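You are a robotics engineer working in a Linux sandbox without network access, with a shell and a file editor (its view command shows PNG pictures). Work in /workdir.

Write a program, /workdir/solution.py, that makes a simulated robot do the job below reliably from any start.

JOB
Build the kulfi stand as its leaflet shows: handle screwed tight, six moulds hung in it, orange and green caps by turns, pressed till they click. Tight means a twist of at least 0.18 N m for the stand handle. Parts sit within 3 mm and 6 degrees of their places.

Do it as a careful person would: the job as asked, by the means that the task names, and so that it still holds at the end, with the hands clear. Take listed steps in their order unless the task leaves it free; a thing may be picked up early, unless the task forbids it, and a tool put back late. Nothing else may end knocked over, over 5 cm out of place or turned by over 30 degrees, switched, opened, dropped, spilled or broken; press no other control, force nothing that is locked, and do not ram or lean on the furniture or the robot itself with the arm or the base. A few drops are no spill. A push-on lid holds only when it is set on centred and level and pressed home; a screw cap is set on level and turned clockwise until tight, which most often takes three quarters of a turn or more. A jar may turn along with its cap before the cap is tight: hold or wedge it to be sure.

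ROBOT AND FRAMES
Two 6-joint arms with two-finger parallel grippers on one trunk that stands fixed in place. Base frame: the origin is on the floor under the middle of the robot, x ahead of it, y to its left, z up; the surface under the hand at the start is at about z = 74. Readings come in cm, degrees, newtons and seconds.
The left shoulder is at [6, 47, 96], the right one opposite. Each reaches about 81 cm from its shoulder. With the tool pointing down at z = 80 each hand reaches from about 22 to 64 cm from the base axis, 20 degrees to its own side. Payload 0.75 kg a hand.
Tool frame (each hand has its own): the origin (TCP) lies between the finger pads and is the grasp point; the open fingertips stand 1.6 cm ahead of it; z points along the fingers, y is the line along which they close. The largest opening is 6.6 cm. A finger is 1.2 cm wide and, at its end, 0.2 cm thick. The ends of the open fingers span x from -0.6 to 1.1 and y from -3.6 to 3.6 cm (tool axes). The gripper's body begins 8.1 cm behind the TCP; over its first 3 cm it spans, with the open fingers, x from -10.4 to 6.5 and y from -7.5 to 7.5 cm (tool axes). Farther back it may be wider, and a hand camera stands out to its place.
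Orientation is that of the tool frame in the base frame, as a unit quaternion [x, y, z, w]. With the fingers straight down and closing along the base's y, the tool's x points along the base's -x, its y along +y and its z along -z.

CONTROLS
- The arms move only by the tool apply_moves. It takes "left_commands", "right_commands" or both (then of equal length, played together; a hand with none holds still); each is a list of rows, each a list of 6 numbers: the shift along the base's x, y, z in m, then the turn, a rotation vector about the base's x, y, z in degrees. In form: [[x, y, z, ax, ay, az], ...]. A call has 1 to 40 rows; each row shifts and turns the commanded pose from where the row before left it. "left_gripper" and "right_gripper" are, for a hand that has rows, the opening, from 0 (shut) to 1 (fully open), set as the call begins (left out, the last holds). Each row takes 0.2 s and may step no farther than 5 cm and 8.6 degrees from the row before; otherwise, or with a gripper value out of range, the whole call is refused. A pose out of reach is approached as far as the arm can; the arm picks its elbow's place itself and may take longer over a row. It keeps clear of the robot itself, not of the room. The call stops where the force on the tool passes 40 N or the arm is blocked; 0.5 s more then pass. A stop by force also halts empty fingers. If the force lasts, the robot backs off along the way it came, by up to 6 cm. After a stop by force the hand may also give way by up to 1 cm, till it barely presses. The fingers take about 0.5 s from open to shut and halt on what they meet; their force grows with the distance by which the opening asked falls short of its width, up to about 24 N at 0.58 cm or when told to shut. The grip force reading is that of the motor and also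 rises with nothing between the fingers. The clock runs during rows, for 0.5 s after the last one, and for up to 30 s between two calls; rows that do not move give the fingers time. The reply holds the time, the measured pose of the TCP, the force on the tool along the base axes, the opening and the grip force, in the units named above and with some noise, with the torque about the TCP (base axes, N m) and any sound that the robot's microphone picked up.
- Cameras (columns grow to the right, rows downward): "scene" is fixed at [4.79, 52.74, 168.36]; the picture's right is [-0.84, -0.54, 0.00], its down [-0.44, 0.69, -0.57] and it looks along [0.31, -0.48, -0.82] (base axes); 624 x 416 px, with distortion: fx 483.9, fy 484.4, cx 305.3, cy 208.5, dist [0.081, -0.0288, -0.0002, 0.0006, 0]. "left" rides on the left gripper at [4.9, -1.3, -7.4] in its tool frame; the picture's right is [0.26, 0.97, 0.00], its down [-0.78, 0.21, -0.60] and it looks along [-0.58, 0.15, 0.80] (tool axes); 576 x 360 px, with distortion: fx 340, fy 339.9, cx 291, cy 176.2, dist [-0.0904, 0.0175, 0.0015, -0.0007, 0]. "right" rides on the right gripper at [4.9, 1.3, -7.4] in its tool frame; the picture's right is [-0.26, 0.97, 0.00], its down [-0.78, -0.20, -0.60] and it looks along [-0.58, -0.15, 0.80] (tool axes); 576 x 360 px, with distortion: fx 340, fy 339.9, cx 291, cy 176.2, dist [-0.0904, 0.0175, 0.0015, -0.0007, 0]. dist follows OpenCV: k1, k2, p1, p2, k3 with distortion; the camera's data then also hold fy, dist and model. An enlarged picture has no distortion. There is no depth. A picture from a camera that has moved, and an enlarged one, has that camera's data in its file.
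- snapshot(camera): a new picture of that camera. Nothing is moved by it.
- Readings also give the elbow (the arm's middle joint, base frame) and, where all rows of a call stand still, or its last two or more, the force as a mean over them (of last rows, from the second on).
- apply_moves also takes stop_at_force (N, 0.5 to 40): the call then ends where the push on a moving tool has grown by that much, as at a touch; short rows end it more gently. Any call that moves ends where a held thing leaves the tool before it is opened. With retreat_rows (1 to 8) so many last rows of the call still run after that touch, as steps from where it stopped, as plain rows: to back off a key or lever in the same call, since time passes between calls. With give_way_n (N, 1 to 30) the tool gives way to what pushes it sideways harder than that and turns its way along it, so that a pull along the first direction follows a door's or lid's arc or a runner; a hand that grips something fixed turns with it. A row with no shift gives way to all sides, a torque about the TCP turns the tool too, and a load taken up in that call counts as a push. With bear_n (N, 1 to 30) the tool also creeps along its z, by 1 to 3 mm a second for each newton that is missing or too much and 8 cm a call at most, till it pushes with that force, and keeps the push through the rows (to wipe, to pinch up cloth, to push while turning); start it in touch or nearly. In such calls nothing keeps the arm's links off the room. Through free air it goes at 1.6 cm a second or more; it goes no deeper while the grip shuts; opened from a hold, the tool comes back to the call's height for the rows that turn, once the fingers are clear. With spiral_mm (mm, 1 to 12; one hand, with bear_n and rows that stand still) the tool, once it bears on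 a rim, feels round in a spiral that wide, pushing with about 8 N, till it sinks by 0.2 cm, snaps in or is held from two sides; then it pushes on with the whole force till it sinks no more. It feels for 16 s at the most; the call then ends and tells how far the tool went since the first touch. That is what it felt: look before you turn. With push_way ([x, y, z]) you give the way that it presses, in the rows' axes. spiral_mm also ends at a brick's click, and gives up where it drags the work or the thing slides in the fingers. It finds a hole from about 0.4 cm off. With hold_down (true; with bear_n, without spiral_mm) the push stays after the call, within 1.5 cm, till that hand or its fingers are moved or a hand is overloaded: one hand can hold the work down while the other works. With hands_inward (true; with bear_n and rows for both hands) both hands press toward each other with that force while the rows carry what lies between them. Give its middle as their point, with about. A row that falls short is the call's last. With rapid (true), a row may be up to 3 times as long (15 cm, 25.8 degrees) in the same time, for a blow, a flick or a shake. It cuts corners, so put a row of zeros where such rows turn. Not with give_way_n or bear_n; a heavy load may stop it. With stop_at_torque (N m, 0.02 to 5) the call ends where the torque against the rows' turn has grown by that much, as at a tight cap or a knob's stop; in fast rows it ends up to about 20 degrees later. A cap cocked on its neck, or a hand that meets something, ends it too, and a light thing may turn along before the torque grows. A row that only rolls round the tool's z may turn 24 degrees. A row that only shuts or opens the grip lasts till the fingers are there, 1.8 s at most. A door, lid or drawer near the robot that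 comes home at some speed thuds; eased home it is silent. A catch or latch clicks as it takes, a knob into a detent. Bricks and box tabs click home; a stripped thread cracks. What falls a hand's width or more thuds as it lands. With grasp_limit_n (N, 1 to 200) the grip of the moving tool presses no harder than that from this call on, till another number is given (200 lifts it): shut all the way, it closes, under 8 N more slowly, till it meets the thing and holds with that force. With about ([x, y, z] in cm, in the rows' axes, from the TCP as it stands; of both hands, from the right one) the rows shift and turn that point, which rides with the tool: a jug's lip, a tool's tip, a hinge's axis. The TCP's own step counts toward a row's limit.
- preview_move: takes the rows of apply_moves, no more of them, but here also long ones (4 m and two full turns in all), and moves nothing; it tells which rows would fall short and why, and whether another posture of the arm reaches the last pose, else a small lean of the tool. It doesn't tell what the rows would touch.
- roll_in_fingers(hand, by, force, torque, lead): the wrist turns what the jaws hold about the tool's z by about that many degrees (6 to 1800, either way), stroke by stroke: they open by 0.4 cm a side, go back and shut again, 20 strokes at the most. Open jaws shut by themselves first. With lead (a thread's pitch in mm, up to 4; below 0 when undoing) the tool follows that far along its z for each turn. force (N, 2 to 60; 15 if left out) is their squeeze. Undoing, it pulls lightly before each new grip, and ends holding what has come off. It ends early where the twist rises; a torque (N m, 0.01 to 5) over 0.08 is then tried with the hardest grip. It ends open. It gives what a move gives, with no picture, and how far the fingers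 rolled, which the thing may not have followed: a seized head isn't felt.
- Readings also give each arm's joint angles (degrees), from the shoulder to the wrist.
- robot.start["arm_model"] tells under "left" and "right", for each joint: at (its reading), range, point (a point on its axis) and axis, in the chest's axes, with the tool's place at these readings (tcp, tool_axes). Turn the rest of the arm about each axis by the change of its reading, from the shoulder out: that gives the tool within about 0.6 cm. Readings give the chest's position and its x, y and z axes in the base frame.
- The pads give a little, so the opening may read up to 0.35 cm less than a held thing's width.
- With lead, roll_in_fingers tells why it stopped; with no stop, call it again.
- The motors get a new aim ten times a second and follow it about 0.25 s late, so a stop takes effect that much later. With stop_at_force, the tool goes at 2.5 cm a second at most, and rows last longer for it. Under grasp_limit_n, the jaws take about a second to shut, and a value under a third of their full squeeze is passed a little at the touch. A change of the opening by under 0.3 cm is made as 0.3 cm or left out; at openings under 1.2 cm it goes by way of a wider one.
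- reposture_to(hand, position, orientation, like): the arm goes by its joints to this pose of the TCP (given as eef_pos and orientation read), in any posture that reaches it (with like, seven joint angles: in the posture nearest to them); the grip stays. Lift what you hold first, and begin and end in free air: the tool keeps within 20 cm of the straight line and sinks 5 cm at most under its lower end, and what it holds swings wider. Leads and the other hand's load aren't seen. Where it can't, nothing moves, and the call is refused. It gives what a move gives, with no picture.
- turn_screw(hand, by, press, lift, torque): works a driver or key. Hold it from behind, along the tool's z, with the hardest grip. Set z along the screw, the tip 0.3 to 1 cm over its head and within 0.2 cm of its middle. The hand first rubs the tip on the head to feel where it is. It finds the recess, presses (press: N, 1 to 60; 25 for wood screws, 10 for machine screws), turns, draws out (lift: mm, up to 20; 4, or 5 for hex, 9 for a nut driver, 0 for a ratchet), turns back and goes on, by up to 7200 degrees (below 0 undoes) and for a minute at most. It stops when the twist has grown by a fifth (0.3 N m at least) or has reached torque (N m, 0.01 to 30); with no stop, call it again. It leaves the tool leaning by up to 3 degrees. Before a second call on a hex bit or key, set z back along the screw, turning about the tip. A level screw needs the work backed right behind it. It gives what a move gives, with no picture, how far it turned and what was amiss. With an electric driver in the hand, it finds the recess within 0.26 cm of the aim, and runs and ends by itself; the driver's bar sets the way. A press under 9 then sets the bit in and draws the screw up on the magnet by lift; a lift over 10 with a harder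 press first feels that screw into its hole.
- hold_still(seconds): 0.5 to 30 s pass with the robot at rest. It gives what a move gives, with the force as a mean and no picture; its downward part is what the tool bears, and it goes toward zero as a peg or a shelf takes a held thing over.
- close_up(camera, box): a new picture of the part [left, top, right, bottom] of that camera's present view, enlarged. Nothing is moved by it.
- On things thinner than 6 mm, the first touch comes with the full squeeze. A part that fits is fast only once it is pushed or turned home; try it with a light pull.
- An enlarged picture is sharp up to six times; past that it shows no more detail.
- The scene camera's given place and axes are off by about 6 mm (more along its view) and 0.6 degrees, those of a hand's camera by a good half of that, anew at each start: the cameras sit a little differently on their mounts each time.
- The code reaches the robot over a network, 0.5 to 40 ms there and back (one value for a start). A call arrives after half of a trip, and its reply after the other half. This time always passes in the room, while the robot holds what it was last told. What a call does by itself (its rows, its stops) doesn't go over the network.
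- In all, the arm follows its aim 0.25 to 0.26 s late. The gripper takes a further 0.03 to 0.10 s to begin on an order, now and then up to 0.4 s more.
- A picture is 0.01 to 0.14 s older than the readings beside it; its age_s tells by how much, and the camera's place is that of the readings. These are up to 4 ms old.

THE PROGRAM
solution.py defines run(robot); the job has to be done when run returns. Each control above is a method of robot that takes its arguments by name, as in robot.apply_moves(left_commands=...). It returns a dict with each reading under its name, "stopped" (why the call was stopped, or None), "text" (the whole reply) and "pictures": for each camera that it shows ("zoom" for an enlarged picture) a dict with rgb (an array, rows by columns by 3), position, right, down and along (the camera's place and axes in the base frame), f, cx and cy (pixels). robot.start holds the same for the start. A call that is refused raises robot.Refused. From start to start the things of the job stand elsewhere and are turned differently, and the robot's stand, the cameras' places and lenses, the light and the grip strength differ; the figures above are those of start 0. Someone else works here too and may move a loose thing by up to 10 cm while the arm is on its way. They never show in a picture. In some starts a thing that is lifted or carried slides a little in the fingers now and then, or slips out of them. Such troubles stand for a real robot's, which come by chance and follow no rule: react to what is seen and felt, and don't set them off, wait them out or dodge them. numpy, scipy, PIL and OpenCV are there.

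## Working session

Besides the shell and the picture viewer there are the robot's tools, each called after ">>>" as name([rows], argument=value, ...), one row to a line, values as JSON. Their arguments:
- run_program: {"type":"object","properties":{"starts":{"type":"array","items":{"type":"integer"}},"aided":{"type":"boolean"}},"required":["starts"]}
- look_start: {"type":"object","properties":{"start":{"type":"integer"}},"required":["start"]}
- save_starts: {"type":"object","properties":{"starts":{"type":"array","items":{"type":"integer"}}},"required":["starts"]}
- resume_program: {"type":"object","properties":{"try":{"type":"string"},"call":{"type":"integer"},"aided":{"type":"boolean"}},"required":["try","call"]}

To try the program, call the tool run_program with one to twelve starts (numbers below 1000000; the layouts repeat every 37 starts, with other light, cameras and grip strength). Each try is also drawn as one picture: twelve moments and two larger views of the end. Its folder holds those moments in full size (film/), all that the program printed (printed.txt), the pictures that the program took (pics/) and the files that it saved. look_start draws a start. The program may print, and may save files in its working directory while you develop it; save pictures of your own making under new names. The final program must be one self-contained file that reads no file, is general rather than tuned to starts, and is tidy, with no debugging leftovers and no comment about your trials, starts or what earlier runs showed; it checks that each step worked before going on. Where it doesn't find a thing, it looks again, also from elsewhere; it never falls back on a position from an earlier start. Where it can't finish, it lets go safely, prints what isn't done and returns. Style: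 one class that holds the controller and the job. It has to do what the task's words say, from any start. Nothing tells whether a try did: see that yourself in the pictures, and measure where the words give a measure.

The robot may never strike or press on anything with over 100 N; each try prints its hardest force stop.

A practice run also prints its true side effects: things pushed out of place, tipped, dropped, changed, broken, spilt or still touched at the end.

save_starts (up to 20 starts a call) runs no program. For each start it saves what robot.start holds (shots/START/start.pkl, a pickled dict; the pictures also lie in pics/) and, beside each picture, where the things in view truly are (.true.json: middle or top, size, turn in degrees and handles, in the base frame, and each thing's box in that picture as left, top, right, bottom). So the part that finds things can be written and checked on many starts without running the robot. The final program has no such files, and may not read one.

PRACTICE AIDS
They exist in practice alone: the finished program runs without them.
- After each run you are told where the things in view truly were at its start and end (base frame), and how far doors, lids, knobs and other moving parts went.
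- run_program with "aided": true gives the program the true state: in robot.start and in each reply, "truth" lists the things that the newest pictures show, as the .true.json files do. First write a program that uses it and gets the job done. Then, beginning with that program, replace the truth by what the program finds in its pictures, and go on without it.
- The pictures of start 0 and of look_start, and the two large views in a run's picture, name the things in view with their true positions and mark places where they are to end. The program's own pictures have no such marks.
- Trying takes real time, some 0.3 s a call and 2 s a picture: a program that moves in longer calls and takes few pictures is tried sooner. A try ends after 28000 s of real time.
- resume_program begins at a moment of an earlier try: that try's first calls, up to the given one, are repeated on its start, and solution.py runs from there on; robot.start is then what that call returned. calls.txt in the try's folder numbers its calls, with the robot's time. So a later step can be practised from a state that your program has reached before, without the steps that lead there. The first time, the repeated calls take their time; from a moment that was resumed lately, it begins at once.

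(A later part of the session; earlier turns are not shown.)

```bash
cd /workdir && cat src/00*.py src/10_geometry.py src/20_shapes.py
```

```text
"""Builds the kulfi stand with two arms and their hand cameras.

The arms first calibrate themselves from overlapping pictures of the table. Every part is then
found by matching its outline in several pictures, and looked at again before it is taken, in the
hand, and once it is in place. Lengths are in cm and angles in degrees, in the calibrated base frame.
"""
from functools import lru_cache
from itertools import product
from types import SimpleNamespace as Record

import cv2
import numpy as np
from scipy import ndimage
from scipy.sparse import coo_matrix
from scipy.sparse.csgraph import connected_components
from scipy.spatial import ConvexHull
from scipy.spatial.transform import Rotation

# ---------------------------------------------------------------- geometry

X, Y, UP = np.eye(3)


def unit(v):
    v = np.asarray(v, float)
    return v / np.maximum(np.linalg.norm(v, axis=-1, keepdims=True), 1e-12)


def length(v):
    return np.linalg.norm(v, axis=-1)


def turn(vector):
    """Rotation matrix of a rotation vector."""
    return Rotation.from_rotvec(np.array(vector, float), degrees=True).as_matrix()


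def turn_of(matrix):
    """Rotation vector of a rotation matrix."""
    return Rotation.from_matrix(matrix).as_rotvec(degrees=True)


def spin(axis, angle):
    """Rotation matrices about the coordinate axis 0, 1 or 2."""
    angle = np.radians(angle)
    i, j = (axis + 1) % 3, (axis + 2) % 3
    matrix = np.zeros(np.shape(angle) + (3, 3))
    matrix[..., axis, axis] = 1
    matrix[..., i, i] = matrix[..., j, j] = np.cos(angle)
    matrix[..., j, i], matrix[..., i, j] = np.sin(angle), -np.sin(angle)
    return matrix


def angle_between(a, b):
    return np.degrees(np.arctan2(length(np.cross(a, b)), (a * b).sum(-1)))


def swing(a, b):
    """The shortest rotation that takes direction a to direction b."""
    return turn(unit(np.cross(a, b)) * angle_between(a, b))


def frame_along(axis):
    """A frame whose z is the given axis."""
    return swing(UP, axis) if axis[2] > -0.999 else swing(-UP, axis) @ spin(0, 180)


def bearing(v):
    return np.degrees(np.arctan2(v[..., 1], v[..., 0]))


def heading(angle):
    return spin(2, angle)[..., 0]


def box(xs, ys, zs):
    return np.array(list(product(xs, ys, zs)), float)


def hull(points):
    """A convex body: its corners, and its faces as rows (normal, offset)."""
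    shell = ConvexHull(points)
    return Record(corners=shell.points[shell.vertices], faces=np.unique(shell.equations.round(4), axis=0))


def placed(body, origin, frame):
    normals = body.faces[:, :3] @ frame.T
    return Record(corners=body.corners @ frame.T + origin, faces=np.c_[normals, body.faces[:, 3] - normals @ origin])


def distance_to(body, points):
    """Signed distance of points from a convex body; near its corners it reads short."""
    return (body.faces[:, :3] @ points.T + body.faces[:, 3:]).max(0)


def hidden(points, eye, bodies, margin=0.0):
    """Which points lie behind or in one of the bodies, seen from the eye."""
    covered = np.zeros(len(points), bool)
    for body in bodies:
        near = (body.faces[:, :3] @ eye + body.faces[:, 3] - margin)[:, None]
        far = body.faces[:, :3] @ points.T + body.faces[:, 3:] - margin
        if ((near[:, 0] > 0) & (far.min(1, initial=1) > 0)).any():
            continue
        crossing = near / np.where(near == far, 1e-9, near - far)
        enter = np.where(far <= near, crossing, 0).max(0, initial=0)
        leave = np.where(far > near, crossing, 1).min(0, initial=1)
        covered |= enter < leave
    return covered


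def circle(centre, axis, radius, count):
    """Points on a circle, and its tangents there."""
    frame = frame_along(axis)
    angles = np.arange(count) * 360 / count
    return centre + radius * heading(angles) @ frame.T, heading(angles + 90) @ frame.T


def segment(start, end, step):
    """Points on a straight line, and its tangents there."""
    count = max(2, int(length(end - start) / step))
    share = (np.arange(count)[:, None] + 0.5) / count
    return start + share * (end - start), np.tile(unit(end - start), (count, 1))


def joined(curves):
    return tuple(np.concatenate(column) for column in zip(*curves))


# ---------------------------------------------------------------- the robot

UPPER_ARM, FOREARM, HAND = np.hypot(30, 6), 30.0, 20.0
ELBOW_OFFSET = np.degrees(np.arctan2(6, 30))
JOINT_LOW = np.array([-60, -96, 20, -120, 14, -167.0])    # clear of limits, full stretch and a straight wrist
JOINT_HIGH = np.array([120, 66, 168, 120, 120, 167.0])
FULL_GAP, FINGERTIP = 6.6, 1.6
FINGER_SECTIONS = ((1.6, -0.2, 0.85, 0.25), (0, -0.75, 1.15, 0.95), (-2.5, -1.85, 1.9, 2.25),
                   (-5, -2.7, 2.8, 2.7), (-6, -2.8, 2.8, 3.1), (-7.8, -2.4, 2.4, 3.0))    # z, x from, x to, thickness
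CALIBRATION_SPREAD = np.r_[1, 2, 2, 4, 4, 4, [1] * 3, [0.4] * 6]    # joint zeros, shoulder, camera shift and turn


def shoulder(side):
    return np.array([6, -47.0 * side, 96])


def forward(side, q):
    """TCP, tool frame, elbow and wrist at joint angles q; side is -1 for the left arm and 1 for the right."""
    q = np.moveaxis(np.asarray(q, float), -1, 0)
    base = spin(2, side * q[0])
    elbow = shoulder(side) + UPPER_ARM * (base @ spin(1, q[1] + ELBOW_OFFSET))[..., 2]
    forearm = base @ spin(1, q[1] + q[2])
    wrist = elbow + FOREARM * forearm[..., 2]
    frame = forearm @ spin(2, side * q[3]) @ spin(1, q[4]) @ spin(2, side * q[5])
    return wrist + HAND * frame[..., 2], frame, elbow, wrist


def inverse(side, tcp, frame):
    """Joint angles for tool poses; a pose out of reach comes out with a straight elbow."""
    wrist = tcp - HAND * frame[..., 2] - shoulder(side)
    reach = length(wrist)
    slope = angle_between(wrist, UP)

    def corner(near, far):
        return np.degrees(np.arccos(np.clip((near ** 2 + reach ** 2 - far ** 2) / (2 * near * reach), -1, 1)))

    upper, lower = slope - corner(UPPER_ARM, FOREARM), slope + corner(FOREARM, UPPER_ARM)
    rest = np.swapaxes(spin(2, bearing(wrist)) @ spin(1, lower), -1, -2) @ frame
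    return np.stack([side * bearing(wrist), upper - ELBOW_OFFSET, lower - upper + ELBOW_OFFSET,
                     side * bearing(rest[..., 2]), angle_between(rest[..., 2], UP),
                     side * bearing(rest[..., 2, :] * [-1, 1, 0])], -1)


def joint_room(q):
    """Degrees left to the nearest joint limit."""
    return np.minimum(q - JOINT_LOW, JOINT_HIGH - q).min(-1)


def joint_play(q):
    """Middle and half width of the band in which each joint's reading trails its command."""
    tcp, _, _, wrist = forward(1, q)
    lever = length((0.75 * wrist + 0.25 * tcp - shoulder(1))[:2])
    return (np.array([0, 0.034 * lever - 0.25, 0.42, 0, 0, 0]),
            np.array([0.15, 0.3 + 0.015 * lever, 0.35, 0.2, 0.22, 0.2]))


def lens_place(side):
    return np.array([4.9, 1.3 * side, -7.4])


@lru_cache(None)
def gripper(side, gap_mm):
    """The gripper as convex bodies in the tool frame, the two fingers first."""
    half = gap_mm / 20
    fingers = [[(x, way * y, z) for z, left, right, thickness in FINGER_SECTIONS
                for x in (left, right) for y in (half, half + thickness)] for way in (1, -1)]
    rail = box((-2.2, 2.2), (-7.6, 7.6), (-8, -10.5))
    camera = box((2, 6.5), (1.3 * side - 2, 1.3 * side + 2), (-7.9, -11))
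    bracket = np.r_[box((-10.6, -6), (-3.2, 3.2), (-8.3, -13)), box((-12, -2), (-3.2, 3.2), (-11, -15))]
    wrist = box((-3.2, 3.2), (-3.8, 3.8), (-10, -23))
    return [hull(points) for points in (*fingers, rail, camera, bracket, wrist)]


def aimed_camera(side, target, distance, azimuth, lean, roll, rise=0.2):
    """Tool pose whose camera sees the target from a distance, leaning from straight down towards an azimuth."""
    ray = unit(np.array([-0.58, -0.15 * side, 0.8]) + rise * np.array([0.78, 0.2 * side, 0.6]))
    frame = spin(2, azimuth) @ spin(1, -np.asarray(lean)) @ spin(2, roll) @ spin(1, 180) @ swing(ray, UP)
    return target - frame @ ray * np.asarray(distance)[..., None] - frame @ lens_place(side), frame


# ---------------------------------------------------------------- the things of the job

TABLE, BOARD_TOP, RACK_TOP = 74.0, 74.8, 80.8
BOARD = (17.0, 12.5)                                      # half length and half width
RACK_ENDS, RACK_HALF_WIDTH = (-7.5, 16.5), 8.0            # in the mould board's frame
RACK_HOLES = box((-3.5, 4.5, 12.5), (-4, 4), (0,))
DISC_HOLES = 6.2 * heading(60.0 * np.arange(6))
DISC_PLATE, HOLE_RADIUS = 0.3, 1.87


def turned_shape(profile, rings=(), recess=None, holes=(), colour=None, tinted=()):
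    """A solid of revolution. Profile and rings are (radius, height); a recess is (radius, height, mouth radius)."""
    profile = np.array(profile, float)
    slices = [(a, b) for a, b in zip(profile, profile[1:]) if b[1] > a[1]]
    bodies = [hull(np.concatenate([circle(z * UP, UP, r, 12)[0] for r, z in ends])) for ends in slices]
    rim = np.r_[[(0.1, profile[0, 1])], profile, [(0.1, profile[-1, 1])]]
    stations = np.concatenate([np.linspace(a, b, int(length(b - a) / 0.9) + 1, endpoint=False)
                               for a, b in zip(rim, rim[1:])] + [rim[-1:]])
    skin = np.concatenate([circle(z * UP, UP, r, int(2 * np.pi * r / 0.7) + 1)[0] for r, z in stations])
    return Record(profile=profile, slices=slices, rings=list(rings), recess=recess, holes=holes, wires=(),
                  bodies=bodies, skin=skin, height=profile[-1, 1], colour=colour, tinted=np.array(tinted, float))


def flat_shape(outlines, holes=(), bodies=()):
    """A thing known by closed outlines and holes in level planes."""
    wires = [(a, b) for corners in outlines for a, b in zip(corners, np.roll(corners, 1, 0))]
    skin = [box(*(np.linspace(low, high, int((high - low) / 0.9) + 1) for low, high in zip(b.min(0), b.max(0))))
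            for b in bodies]
    return Record(profile=(), slices=(), rings=[], recess=None, holes=holes, wires=wires, height=0.0, colour=None,
                  bodies=[hull(b) for b in bodies], skin=np.concatenate(skin + [np.zeros((0, 3))]))


def rectangle(xs, ys, z):
    return box(xs, ys, (z,))[[0, 1, 3, 2]]


def rack_shape():
    top, xs, w = RACK_TOP - BOARD_TOP, RACK_ENDS, RACK_HALF_WIDTH
    walls = [box(xs, (way * (w - 0.8), way * w), (0, top)) for way in (1, -1)]
    outlines = [rectangle((-BOARD[0], BOARD[0]), (-BOARD[1], BOARD[1]), 0), rectangle(xs, (-w, w), top)]
    return flat_shape(outlines, [(hole + top * UP, HOLE_RADIUS) for hole in RACK_HOLES],
                      walls + [box(xs, (-w, w), (top - 0.4, top))])


def cap_shape(colour):
    return turned_shape([(2.4, 0), (2.4, 1.6)], colour=colour, tinted=circle(1.6 * UP, UP, 1.4, 6)[0])


SHAPES = {
    'foot': turned_shape([(7.6, 0), (7.6, 0.35), (0.95, 0.35), (0.95, 0.9), (0.39, 0.9), (0.39, 10.0), (0.27, 10.2)]),
    'sleeve': turned_shape([(1, 0), (1, 5.8)], rings=[(0.5, 0), (0.5, 5.8)], colour='black',
                           tinted=np.outer(np.linspace(0.6, 5.2, 6), UP)),
    'disc': turned_shape([(8.8, 0), (8.8, DISC_PLATE), (1.2, DISC_PLATE), (1.2, 2)], rings=[(0.5, 2)],
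                         holes=[(hole + DISC_PLATE * UP, HOLE_RADIUS) for hole in DISC_HOLES]),
    'handle': turned_shape([(1.07, 0), (1.07, 1.4), (0.76, 1.4), (0.76, 5.75), (1.47, 6.4), (1.47, 7.9), (1.08, 8.35)],
                           rings=[(0.5, 0)], colour='black', tinted=np.outer(np.linspace(0.6, 7.8, 8), UP)),
    'mould': turned_shape([(0.8, 0), (1.86, 5.3), (2.1, 5.6), (2.1, 8.0), (2.05, 8.6)], rings=[(1.85, 8.6)],
                          recess=(1.78, 8.0, 1.85), colour='steel', tinted=np.outer(np.linspace(1.5, 7.5, 7), UP)),
    'orange cap': cap_shape('orange'),
    'green cap': cap_shape('green'),
    'cap board': flat_shape([rectangle((-BOARD[0], BOARD[0]), (-BOARD[1], BOARD[1]), 0)]),
    'rack': rack_shape(),
    'table edge': flat_shape([np.array([-20 * Y, 20 * Y])]),
}


def thing(kind, origin, frame, **more):
    return Record(kind=kind, shape=SHAPES[kind], origin=np.array(origin, float), frame=frame, **more)


def resting_frame(axis):
    """The frame with that z whose y is level."""
    return spin(2, bearing(axis)) @ spin(1, angle_between(axis, UP))


def point_on(part, height):
    return part.origin + height * part.frame[:, 2]


def middle_of(part):
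    return point_on(part, part.shape.height / 2)


def tilt_of(part):
    return angle_between(part.frame[:, 2], UP)


def bodies_of(parts):
    return [placed(body, part.origin, part.frame) for part in parts for body in part.shape.bodies]


def skin_of(part):
    return part.shape.skin @ part.frame.T + part.origin


def self_hidden(shape, points, eye):
    """Which points of a solid of revolution the solid itself hides; all in its own frame."""
    covered = np.zeros(len(points), bool)
    sight = eye - points
    sight[:, 2] += 1e-9
    for (r0, z0), (r1, z1) in shape.slices:
        ends = (np.array([[z0 + 0.01], [z1 - 0.01]]) - points[:, 2]) / sight[:, 2]
        first, last = np.maximum(ends.min(0), 0), np.minimum(ends.max(0), 1)
        slope = (r1 - r0) / (z1 - z0)
        radius, growth = r0 - 0.01 + slope * (points[:, 2] - z0), slope * sight[:, 2]
        a = (sight[:, :2] ** 2).sum(1) - growth ** 2
        b = (sight[:, :2] * points[:, :2]).sum(1) - radius * growth
        c = (points[:, :2] ** 2).sum(1) - radius ** 2
        t = np.array([first, last, np.clip(-b / np.maximum(a, 1e-9), first, last)])
        covered |= (first < last) & ((a * t * t + 2 * b * t + c).min(0) < 0)
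    return covered


@lru_cache(None)
def fixed_edges(kind, step):
    shape = SHAPES[kind]
    rings = [(z * UP, r) for r, z in [*shape.profile, *shape.rings]] + list(shape.holes)
    return joined([circle(centre, UP, r, int(max(8, 2 * np.pi * r / step))) for centre, r in rings]
                  + [segment(a, b, step) for a, b in shape.wires])


def outline(part, eye, step):
    """Points and tangents of the part's edges and contours that face the eye."""
    shape, eye = part.shape, (eye - part.origin) @ part.frame
    curves = [fixed_edges(part.kind, step)]
    towards = unit(eye * [1, 1, 0])
    for (r0, z0), (r1, z1) in shape.slices:
        cosine = (r0 + (r1 - r0) / (z1 - z0) * (eye[2] - z0)) / max(length(eye[:2]), 1e-6)
        if z1 - z0 > step and abs(cosine) < 1:
            for way in (1, -1):
                out = cosine * towards + way * np.sqrt(1 - cosine ** 2) * np.array([-towards[1], towards[0], 0])
                curves.append(segment(z0 * UP + r0 * out, z1 * UP + r1 * out, step))
    points, tangents = joined(curves)
    seen = ~(self_hidden(shape, points, eye) if shape.slices else hidden(points, eye, shape.bodies, -0.05))
    points, tangents = points[seen], tangents[seen]
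    if shape.recess and eye[2] > shape.height:
        radius, z, mouth = shape.recess
        ring, along = circle(z * UP, UP, radius, int(2 * np.pi * radius / step))
        seen = length((ring + (eye - ring) * (shape.height - z) / (eye[2] - z))[:, :2]) < mouth - 0.1
        points, tangents = np.r_[points, ring[seen]], np.r_[tangents, along[seen]]
    return points @ part.frame.T + part.origin, tangents @ part.frame.T


def rest_poses(kind):
    """The ways a thing may rest: (height of its middle, tilt, bearings to try)."""
    ground, half = (TABLE + BOARD_TOP) / 2, SHAPES[kind].height / 2
    around = np.arange(0, 360, 12)
    return {'foot': [(TABLE + half, 0, [0])],
            'disc': [(BOARD_TOP + half, 0, np.arange(0, 60, 5))],
            'sleeve': [(ground + half, 0, [0]), (ground + 1, 90, np.arange(0, 180, 12))],
            'handle': [(ground + half, 0, [0]), (ground + 1.45, 89, around)],
            'mould': [(TABLE + half, 0, [0]), (BOARD_TOP + 0.2 + half, 0, [0]), (ground + 1.6, 82, around)],
            'cap board': [(BOARD_TOP, 0, np.arange(-20, 21, 2))],
            'table edge': [(TABLE, 0, np.arange(-10, 11, 1))],
            'rack': [(BOARD_TOP, 0, np.arange(-20, 21, 2))]}.get(kind, [(ground + 0.2 + half, 0, [0])])

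cat: 'src/00*.py': No such file or directory
```

```bash
cd /workdir && cat src/30_pictures.py src/40_finding.py
```

```text
# ---------------------------------------------------------------- pictures

def project(view, points):
    local = (points - view.eye) @ view.frame
    depth = np.maximum(local[..., 2], 0.3)
    x, y = local[..., 0] / depth, local[..., 1] / depth
    k1, k2, p1, p2, _ = view.distortion
    r = np.minimum(x * x + y * y, 2)
    gain = 1 + k1 * r + k2 * r * r
    return view.centre + view.focal * np.stack([x * gain + 2 * p1 * x * y + p2 * (r + 2 * x * x),
                                                y * gain + 2 * p2 * x * y + p1 * (r + 2 * y * y)], -1)


def camera_rays(view, pixels):
    """Directions of pixels in the camera's own frame."""
    matrix = np.array([[view.focal[0], 0, view.centre[0]], [0, view.focal[1], view.centre[1]], [0, 0, 1]])
    flat = cv2.undistortPoints(np.array(pixels, float).reshape(-1, 1, 2), matrix, view.distortion)[:, 0]
    return unit(np.c_[flat, np.ones(len(flat))])


def in_picture(view, pixels, border=3):
    rows, columns = view.rgb.shape[:2]
    return ((pixels > border) & (pixels < np.array([columns, rows]) - 1 - border)).all(-1)


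def sample(image, pixels):
    pixels = np.asarray(pixels, np.float32)
    return cv2.remap(image, pixels[..., 0], pixels[..., 1], cv2.INTER_LINEAR, borderMode=cv2.BORDER_REPLICATE)


def lab_of(view):
    return cv2.GaussianBlur(cv2.cvtColor(view.rgb.astype(np.float32) / 255, cv2.COLOR_RGB2Lab), (0, 0), 0.7)


def robot_mask(view):
    """1 where the picture is free of the robot itself."""
    rows, columns = view.rgb.shape[:2]
    grid = np.stack(np.meshgrid(np.arange(2, columns, 4), np.arange(2, rows, 4)), -1)
    far = view.eye + 70 * camera_rays(view, grid) @ view.frame.T
    free = ~hidden(far, view.eye, view.robot, 0.15).reshape(grid.shape[:2])
    free = cv2.erode(free.astype(np.uint8), np.ones((3, 3)))
    return cv2.resize(free, (columns, rows), interpolation=cv2.INTER_NEAREST)


def keypoints(view):
    """Rays, descriptors and weights of a picture's SIFT features."""
    finder = cv2.SIFT_create(1500, contrastThreshold=0.01, enable_precise_upscale=True)
    found, codes = finder.detectAndCompute(cv2.cvtColor(view.rgb, cv2.COLOR_RGB2GRAY), robot_mask(view))
    if len(found) < 2:
        return np.tile(UP, (2, 1)), np.zeros((2, 128), np.float32), np.zeros(2)
    sizes = np.array([point.size for point in found])
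    return (camera_rays(view, [point.pt for point in found]), np.sqrt(codes / codes.sum(1, keepdims=True)),
            1 / (1 + (sizes / 6) ** 2))


def feature_tracks(features):
    """Features seen in three pictures or more: for each sighting its picture, track, ray and weight."""
    first = np.cumsum([0] + [len(rays) for rays, _, _ in features])
    links = [np.zeros((0, 2), int)]
    for i in range(len(features)):
        for j in range(i):
            likeness = features[i][1] @ features[j][1].T
            a, b = np.arange(len(likeness)), likeness.argmax(1)
            second, best = np.partition(likeness, -2, axis=1)[:, -2:].T
            clear = (likeness.argmax(0)[b] == a) & (1 - best < 0.6 * (1 - second))
            if clear.sum() < 15:
                continue
            a, b = a[clear], b[clear]
            here, there = features[i][0][a], features[j][0][b]
            _, agree = cv2.findEssentialMat(here[:, :2] / here[:, 2:], there[:, :2] / there[:, 2:], np.eye(3),
                                            cv2.RANSAC, 0.999, 1 / 340)
            if agree is not None and agree.sum() >= 12:
                links.append(np.c_[a + first[i], b + first[j]][agree.ravel() > 0])
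    links = np.concatenate(links)
    _, track = connected_components(coo_matrix((np.ones(len(links)), links.T), (first[-1],) * 2), directed=False)
    picture = np.repeat(np.arange(len(features)), np.diff(first))
    sightings = np.bincount(track)
    pictures = np.bincount(np.unique(track * len(features) + picture) // len(features))
    keep = ((sightings >= 3) & (pictures == sightings))[track]
    return (picture[keep], np.unique(track[keep], return_inverse=True)[1],
            np.concatenate([f[0] for f in features])[keep], np.concatenate([f[2] for f in features])[keep])


def triangulate(eyes, rays, track, weight):
    """The point of each track, and each sighting's miss in pixels and its range."""
    across = (np.eye(3) - rays[:, :, None] * rays[:, None, :]) * weight[:, None, None]
    normal = np.stack([np.bincount(track, term) for term in across.reshape(-1, 9).T], 1).reshape(-1, 3, 3)
    pull = np.stack([np.bincount(track, term) for term in np.einsum('nij,nj->in', across, eyes)], 1)
    points = np.linalg.solve(normal + 1e-10 * np.eye(3), pull[..., None])[..., 0]
    sight = points[track] - eyes
    return points, (unit(sight) - rays) * 340, length(sight)


def camera_pose(side, errors, q, eye, frame):
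    """Where a camera truly is that reads as (eye, frame), given its arm's errors."""
    read_tcp, read_tool = forward(side, q)[:2]
    tcp, tool = forward(side, q + errors[:6])[:2]
    return (tcp + errors[6:9] + tool @ (read_tool.T @ (eye - read_tcp) + errors[9:12]),
            tool @ turn(errors[12:]) @ read_tool.T @ frame)


def bundle_adjust(views, errors):
    """Both arms' errors (2 x 15) that make the pictures agree, their covariance, and the well-seen points."""
    picture, track, rays, trust = feature_tracks([view.features for view in views])
    spread = np.tile(CALIBRATION_SPREAD, 2)

    def solve(guess, weight):
        poses = [camera_pose(v.side, guess.reshape(2, -1)[int(v.side > 0)], v.q, *v.read_pose) for v in views]
        eyes, frames = (np.array(column)[picture] for column in zip(*poses))
        return triangulate(eyes, np.einsum('nij,nj->ni', frames, rays), track, weight)

    errors, weight, ranges = errors.ravel(), trust, np.full(len(track), 40.0)
    for tolerance in (20, 8, 3, 1.5, 1, 0.7, 0.6, 0.6):
        for _ in range(3):
            _, miss, ranges = solve(errors, weight / ranges ** 2)
            ranges = np.clip(ranges, 10, 300)
            weight = trust / (1 + (length(miss) / tolerance) ** 2)
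        points, miss, _ = solve(errors, weight / ranges ** 2)
        scale = np.sqrt(weight)[:, None] / tolerance
        slopes = np.stack([((solve(errors + nudge, weight / ranges ** 2)[1] - miss) * scale).ravel() / 0.01
                           for nudge in 0.01 * np.eye(len(errors))], 1)
        covariance = np.linalg.inv(slopes.T @ slopes + np.diag(spread ** -2))
        errors = errors - covariance @ (slopes.T @ (miss * scale).ravel() + errors / spread ** 2)
    good = length(miss) < 0.8
    frames = np.array([view.read_pose[1] for view in views])[picture]
    sight = np.einsum('nij,nj->ni', frames, rays) * good[:, None]
    count = np.bincount(track, good)
    parallax = 1 - length(np.stack([np.bincount(track, s) for s in sight.T], 1)) / np.maximum(count, 1)
    return errors.reshape(2, -1), covariance, points[(count >= 3) & (parallax > 0.005)]


# ---------------------------------------------------------------- finding and measuring things

COLOURS = ('black', 'orange', 'green', 'steel')
DIRECTIONS = 8
SEEN = 1 << 16    # a map holds SEEN where the view is free, plus the strength of what it shows


def colour_shares(rgb):
    """How much pixels have each of the COLOURS, from 0 to 1."""
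    red, green, blue = np.moveaxis(rgb.astype(np.float32) + 1, -1, 0)
    black = np.minimum((135 - rgb.max(-1).astype(np.float32)) / 35, (0.62 - (red - blue) / red) / 0.12)
    orange = np.minimum(np.minimum(((red - blue) / red - 0.62) / 0.08, (red - 140) / 40), (red / green - 1.1) / 0.1)
    steel = np.minimum((0.5 - (red - blue) / red) / 0.12, (red - 90) / 40)
    return np.clip([black, orange, (green / np.maximum(red, blue) - 1.05) / 0.15, steel], 0, 1)


def shows_colour(part):
    """An upright mould only mirrors the table."""
    return part.shape.colour and (part.kind != 'mould' or tilt_of(part) > 45)


def ground_maps(view, low, size, cell, level, blur):
    """Edge strength by direction, and colours, of a picture laid onto a level plane."""
    xs, ys = (low[i] + cell * np.arange(size[i]) for i in range(2))
    grid = np.stack([*np.meshgrid(xs, ys, indexing='ij'), np.full(size, level)], -1)
    pixels = project(view, grid)
    if not hasattr(view, 'free'):
        view.free = robot_mask(view)
    free = in_picture(view, pixels) & (sample(view.free, pixels) > 0) & ((grid - view.eye) @ view.frame[:, 2] > 3)
    footprint = cell * view.focal[0] / length(grid.mean((0, 1)) - view.eye)
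    rgb = sample(cv2.GaussianBlur(view.rgb, (0, 0), max(0.6, 0.45 * footprint)), pixels)
    lab = cv2.cvtColor(rgb.astype(np.float32) / 255, cv2.COLOR_RGB2Lab)
    dx, dy = (cv2.Sobel(lab, -1, *order, scale=1 / 8) for order in ((0, 1), (1, 0)))
    xx, xy, yy = (dx * dx).sum(-1), (dx * dy).sum(-1), (dy * dy).sum(-1)
    layers = []
    for angle in np.arange(DIRECTIONS) * 2 * np.pi / DIRECTIONS:
        along = (xx + yy + (xx - yy) * np.cos(angle)) / 2 + xy * np.sin(angle)
        edge = np.maximum(xx + yy - 4 * along, 0).astype(np.float32)
        edge = edge / (edge + 2.0 ** 2)
        edge = cv2.GaussianBlur(edge, (0, 0), blur / cell)
        layers.append(0.5 + (edge - 0.8 * cv2.blur(edge, (int(2.5 / cell) | 1,) * 2)) / 2)
    layers += list(0.35 + 0.5 * colour_shares(rgb))
    return (np.array(layers) * 255 + SEEN).astype(np.int32) * free


def search(kinds, centre, radius, views, step=0.5):
    """The best-matching rest poses of each kind within a square around the centre: (score, part), best first."""
    cell, level = 0.4 * step, TABLE + 3
    offsets = np.arange(-radius, radius + step / 2, step)
    shapes = [SHAPES[kind] for kind in kinds]
    reach = radius + 7 + max(BOARD[0] if shape.wires else shape.profile[:, 0].max() for shape in shapes)
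    low, count = np.asarray(centre[:2]) - reach, int(2 * reach / cell)
    trials = []
    for kind in kinds:
        for height, tilt, bearings in rest_poses(kind):
            for frame in spin(2, np.array(bearings, float)) @ spin(1, tilt):
                origin = np.array([*centre[:2], height]) - frame[:, 2] * SHAPES[kind].height / 2
                trials.append(thing(kind, origin, frame))
    strength, seen, asked = np.zeros((3, len(trials), len(offsets), len(offsets)), np.float32)
    for view in views:
        maps = ground_maps(view, low, (count, count), cell, level, 0.3 * step).ravel()
        for index, trial in enumerate(trials):
            points, tangents = outline(trial, view.eye, 1.5 if trial.shape.wires else 0.6)
            sight = points - view.eye
            flat = tangents - sight * (tangents[:, 2:] / sight[:, 2:])
            layer = np.round(bearing(flat) * DIRECTIONS / 180).astype(int) % DIRECTIONS
            if shows_colour(trial):
                tinted = np.tile(trial.shape.tinted, (3, 1)) @ trial.frame.T + trial.origin
                sight = np.r_[sight, tinted - view.eye]
                layer = np.r_[layer, [DIRECTIONS + COLOURS.index(trial.shape.colour)] * len(tinted)]
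            scale = (level - view.eye[2]) / np.minimum(sight[:, 2:], -1)
            i, j = (np.clip((view.eye[k] + scale * (sight[:, k:k + 1] + offsets) - low[k]) / cell + 0.5, 0,
                            count - 1).astype(np.int32) for k in range(2))
            total = maps.take(((layer[:, None].astype(np.int32) * count + i) * count)[:, :, None] + j[:, None]).sum(0)
            strength[index] += total % SEEN / 127.5 - total // SEEN
            seen[index] += total // SEEN
            asked[index] += len(layer)
    score = strength / (seen + 0.3 * asked / len(views) + 0.1 * asked)
    found = []
    for kind in kinds:
        chosen = [index for index, trial in enumerate(trials) if trial.kind == kind]
        for upright in (True, False):
            group = np.array([index for index in chosen if (tilt_of(trials[index]) < 1) == upright], int)
            if not len(group):
                continue
            best = score[group].max(0)
            for i, j in np.argwhere(best == ndimage.maximum_filter(best, int(2.5 / step) | 1)):
                trial = trials[group[score[group, i, j].argmax()]]
                found.append((best[i, j], thing(kind, trial.origin + [offsets[i], offsets[j], 0], trial.frame)))
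    return sorted(found, key=lambda entry: -entry[0])


def edge_profiles(part, view, blockers, reach):
    """Across each visible edge of the part, the picture's contrast every half pixel, and how the edge moves there.

    The slopes are pixels per cm of shift and per degree of turn about the part's middle.
    """
    scale = view.focal[0] / length(middle_of(part) - view.eye)
    size = max(part.shape.height, np.ptp(fixed_edges(part.kind, 1.0)[0][:, 0]))
    points, tangents = outline(part, view.eye, round(float(np.clip(5 / scale, size / 45, 1.0)), 1))
    pixels = project(view, points)
    keep = in_picture(view, pixels, 5) & ((points - view.eye) @ view.frame[:, 2] > 2)
    keep[keep] = ~hidden(points[keep], view.eye, view.robot, 0.08)
    keep[keep] = ~hidden(points[keep], view.eye, blockers, -0.03)
    if keep.sum() < 3:
        return None
    points, tangents, pixels = points[keep], tangents[keep], pixels[keep]
    along = unit(project(view, points + 0.01 * tangents) - pixels)
    across = along[:, ::-1] * [-1, 1]
    span = int(2 * (reach * scale + 4))
    line = pixels[:, None] + np.arange(-span - 1, span + 2)[:, None] / 2 * across[:, None]
    if not hasattr(view, 'lab'):
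        view.lab = lab_of(view)
    strips = [sample(view.lab, line + shift * along[:, None]) for shift in (-1.5, 0, 1.5)]
    colours = sum(strips) / 3
    contrast = length(colours[:, 2:] - colours[:, :-2])
    slant = length(strips[2] - strips[0])[:, 1:-1] / 3
    shifts = np.stack([((project(view, points + 0.01 * axis) - pixels) * across).sum(1) / 0.01 for axis in np.eye(3)], 1)
    return Record(contrast=contrast, clean=np.maximum(contrast - 1.5 * slant, 0), span=span, scale=scale,
                  slopes=np.c_[shifts, np.cross(points - middle_of(part), shifts) * np.pi / 180], across=across)


def nearest_edges(profile, width):
    """For each profile, the offset in pixels of the edge that fits best within about the width, and its weight."""
    contrast, offsets = profile.contrast, np.arange(1 - profile.span, profile.span) / 2
    peak = (contrast[:, 1:-1] >= contrast[:, 2:]) & (contrast[:, 1:-1] > contrast[:, :-2])
    merit = peak * np.sqrt(profile.clean[:, 1:-1]) * np.exp(-0.5 * (offsets / width) ** 2)
    row, best = np.arange(len(merit)), merit.argmax(1)
    a, b, c = (contrast[row, best + k] for k in range(3))
    offset = offsets[best] + 0.25 * np.clip((a - c) / np.minimum(a - 2 * b + c, -1e-6), -1, 1)
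    return offset, np.clip((profile.clean[row, best + 1] - 0.7) / 1.5, 0, 1) * (merit.max(1) > 0)


def nudged(part, change):
    """The part shifted by change[:3] and turned about its middle by change[3:]."""
    rotation, middle = turn(change[3:]), middle_of(part)
    return thing(part.kind, middle + change[:3] + rotation @ (part.origin - middle), rotation @ part.frame)


def fit(guess, views, spread, blockers=()):
    """The pose near the guess whose outline matches the views best.

    The columns of spread are the guess's independent uncertainties (shift, turn). The result's support is the
    share of its visible outline that lies on an edge (supports tells it for each view, NaN where too little shows),
    its evidence that outline's count of points, and its doubt the uncertainty of its middle.
    """
    part, moved = nudged(guess, np.zeros(6)), np.zeros(spread.shape[1])
    extent = length(fixed_edges(part.kind, 1.0)[0] - UP * part.shape.height / 2).max()
    wander = max(length(spread[:3].T).max(), np.radians(length(spread[3:].T).max()) * extent / 2)
    chance = np.random.default_rng(0)
    supports = np.full(len(views), np.nan)
    for stage in (1, 0.5, 0, 0, 0):
        per_view = [edge_profiles(part, view, blockers, 3 * wander * stage + 0.1) for view in views]
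        profiles = [p for p in per_view if p]
        if not profiles:
            return thing(part.kind, guess.origin, guess.frame, support=0.0, supports=supports, evidence=0, doubt=np.inf)
        slopes = np.concatenate([p.slopes for p in profiles]) @ spread
        if stage:
            moved = moved + best_change(profiles, slopes, moved, stage, wander, chance)
        else:
            change, covariance, matched = refined_change(profiles, slopes, moved)
            moved = moved + change
        part = nudged(guess, spread @ moved)
    shares = np.split(matched, np.cumsum([len(p.clean) for p in profiles])[:-1])
    supports[[bool(p) for p in per_view]] = [share.mean() if len(share) >= 10 else np.nan for share in shares]
    doubt = np.sqrt(np.linalg.eigvalsh(spread[:3] @ covariance @ spread[:3].T)[-1])
    return thing(part.kind, part.origin, part.frame, support=matched.mean(), supports=supports, evidence=len(matched),
                 doubt=doubt)


def best_change(profiles, slopes, moved, stage, wander, chance):
    """A coarse fit: tries ever closer sets of pose changes against the blurred edge profiles."""
    best = np.zeros((1, len(moved)))
    spans = np.concatenate([np.full(len(p.clean), p.span) for p in profiles])
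    starts = np.cumsum(2 * spans + 1) - spans - 1
    for width in stage * np.array([1.2, 0.7, 0.4, 0.2, 0.1]):
        table = []
        for p in profiles:
            edge = p.clean ** 2 / (p.clean ** 2 + 1.5 ** 2) * (0.6 + 0.4 * p.clean / (p.clean + 6))
            edge = edge * (p.contrast >= 0.9 * ndimage.maximum_filter1d(p.contrast, 5, axis=1))
            sigma = max(1.5, 0.4 * width * wander * p.scale)
            table.append(ndimage.gaussian_filter1d(edge, sigma, axis=1).ravel() * sigma ** 0.7)
        tries = np.r_[best, (best[:, None] + width * chance.normal(size=(len(best), 600 // len(best), len(moved))))
                      .reshape(-1, len(moved))]
        cells = np.clip(np.rint(2 * tries @ slopes.T).astype(int), -spans, spans) + starts
        merit = np.concatenate(table)[cells].mean(1) * (1 - 0.008 * ((tries + moved) ** 2).sum(1))
        best = tries[np.argsort(-merit)[:10]]
    return best[0]


def refined_change(profiles, slopes, moved):
    """A least-squares step to the nearest edges, in which each picture may be off by its calibration."""
    offsets, weights = joined([nearest_edges(p, max(1.5, 0.06 * p.scale)) for p in profiles])
    tolerance = np.concatenate([np.full(len(p.clean), max(0.7, 0.03 * p.scale)) for p in profiles])
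    slack = np.zeros((len(slopes), 2 * len(profiles)))
    first = 0
    for k, p in enumerate(profiles):
        slack[first:first + len(p.across), 2 * k:2 * k + 2] = p.across * max(0.25, 0.03 * p.scale)
        first += len(p.across)
    slopes = np.c_[slopes, slack]
    change, prior = np.zeros(slopes.shape[1]), np.r_[moved, np.zeros(slack.shape[1])]
    for _ in range(5):
        miss = (offsets - slopes @ change) / tolerance
        weight = 0.5 * weights / (1 + miss ** 2) / tolerance ** 2
        covariance = np.linalg.inv(slopes.T @ (slopes * weight[:, None]) + np.eye(len(change)))
        change = covariance @ (slopes.T @ (weight * offsets) - prior)
    count = len(moved)
    return change[:count], covariance[:count, :count], weights * np.exp(-0.25 * miss ** 2)


def loose_spread(part, shift=0.35):
    """Uncertainty of a thing found in a rest pose."""
    if tilt_of(part) > 45:
        level = unit(np.cross(UP, part.frame[:, 2]))
        return np.c_[np.diag([shift, shift, 0.4, 0, 0, 0])[:, :3], np.r_[0, 0, 0, 6 * UP], np.r_[0, 0, 0, 7 * level]]
    lean = 6 if part.kind.endswith(' cap') else 0.1 if part.shape.wires else 1
    yaw = 1 if part.shape.wires else 2.5 if part.kind == 'disc' else 0.01
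    return np.diag([shift, shift, 0.4, lean, lean, yaw])


def tint_of(part, views, blockers=()):
    """How well the part has its kind's colour in the views, from 0 to 1."""
    if not shows_colour(part):
        return 1.0
    points, shares = part.shape.tinted @ part.frame.T + part.origin, []
    for view in views:
        pixels = project(view, points)
        seen = in_picture(view, pixels) & ~hidden(points, view.eye, [*view.robot, *blockers])
        shares += list(colour_shares(sample(view.rgb, pixels[None])[0])[COLOURS.index(part.shape.colour)][seen])
    return float(np.mean(shares)) if shares else 0.0


def views_of(point, views, count):
    """The views that show a place best, as far as they do at all."""
    probes = point + np.r_[[np.zeros(3)], 5 * heading(60.0 * np.arange(6))]
    merits = [(in_picture(view, project(view, probes)) & ((probes - view.eye) @ view.frame[:, 2] > 3)
               & ~hidden(probes, view.eye, view.robot)).mean() * unit(view.eye - point)[2]
              / np.sqrt(length(view.eye - point)) for view in views]
    return [views[index] for index in np.argsort(merits)[::-1][:count] if merits[index] > 0]
```

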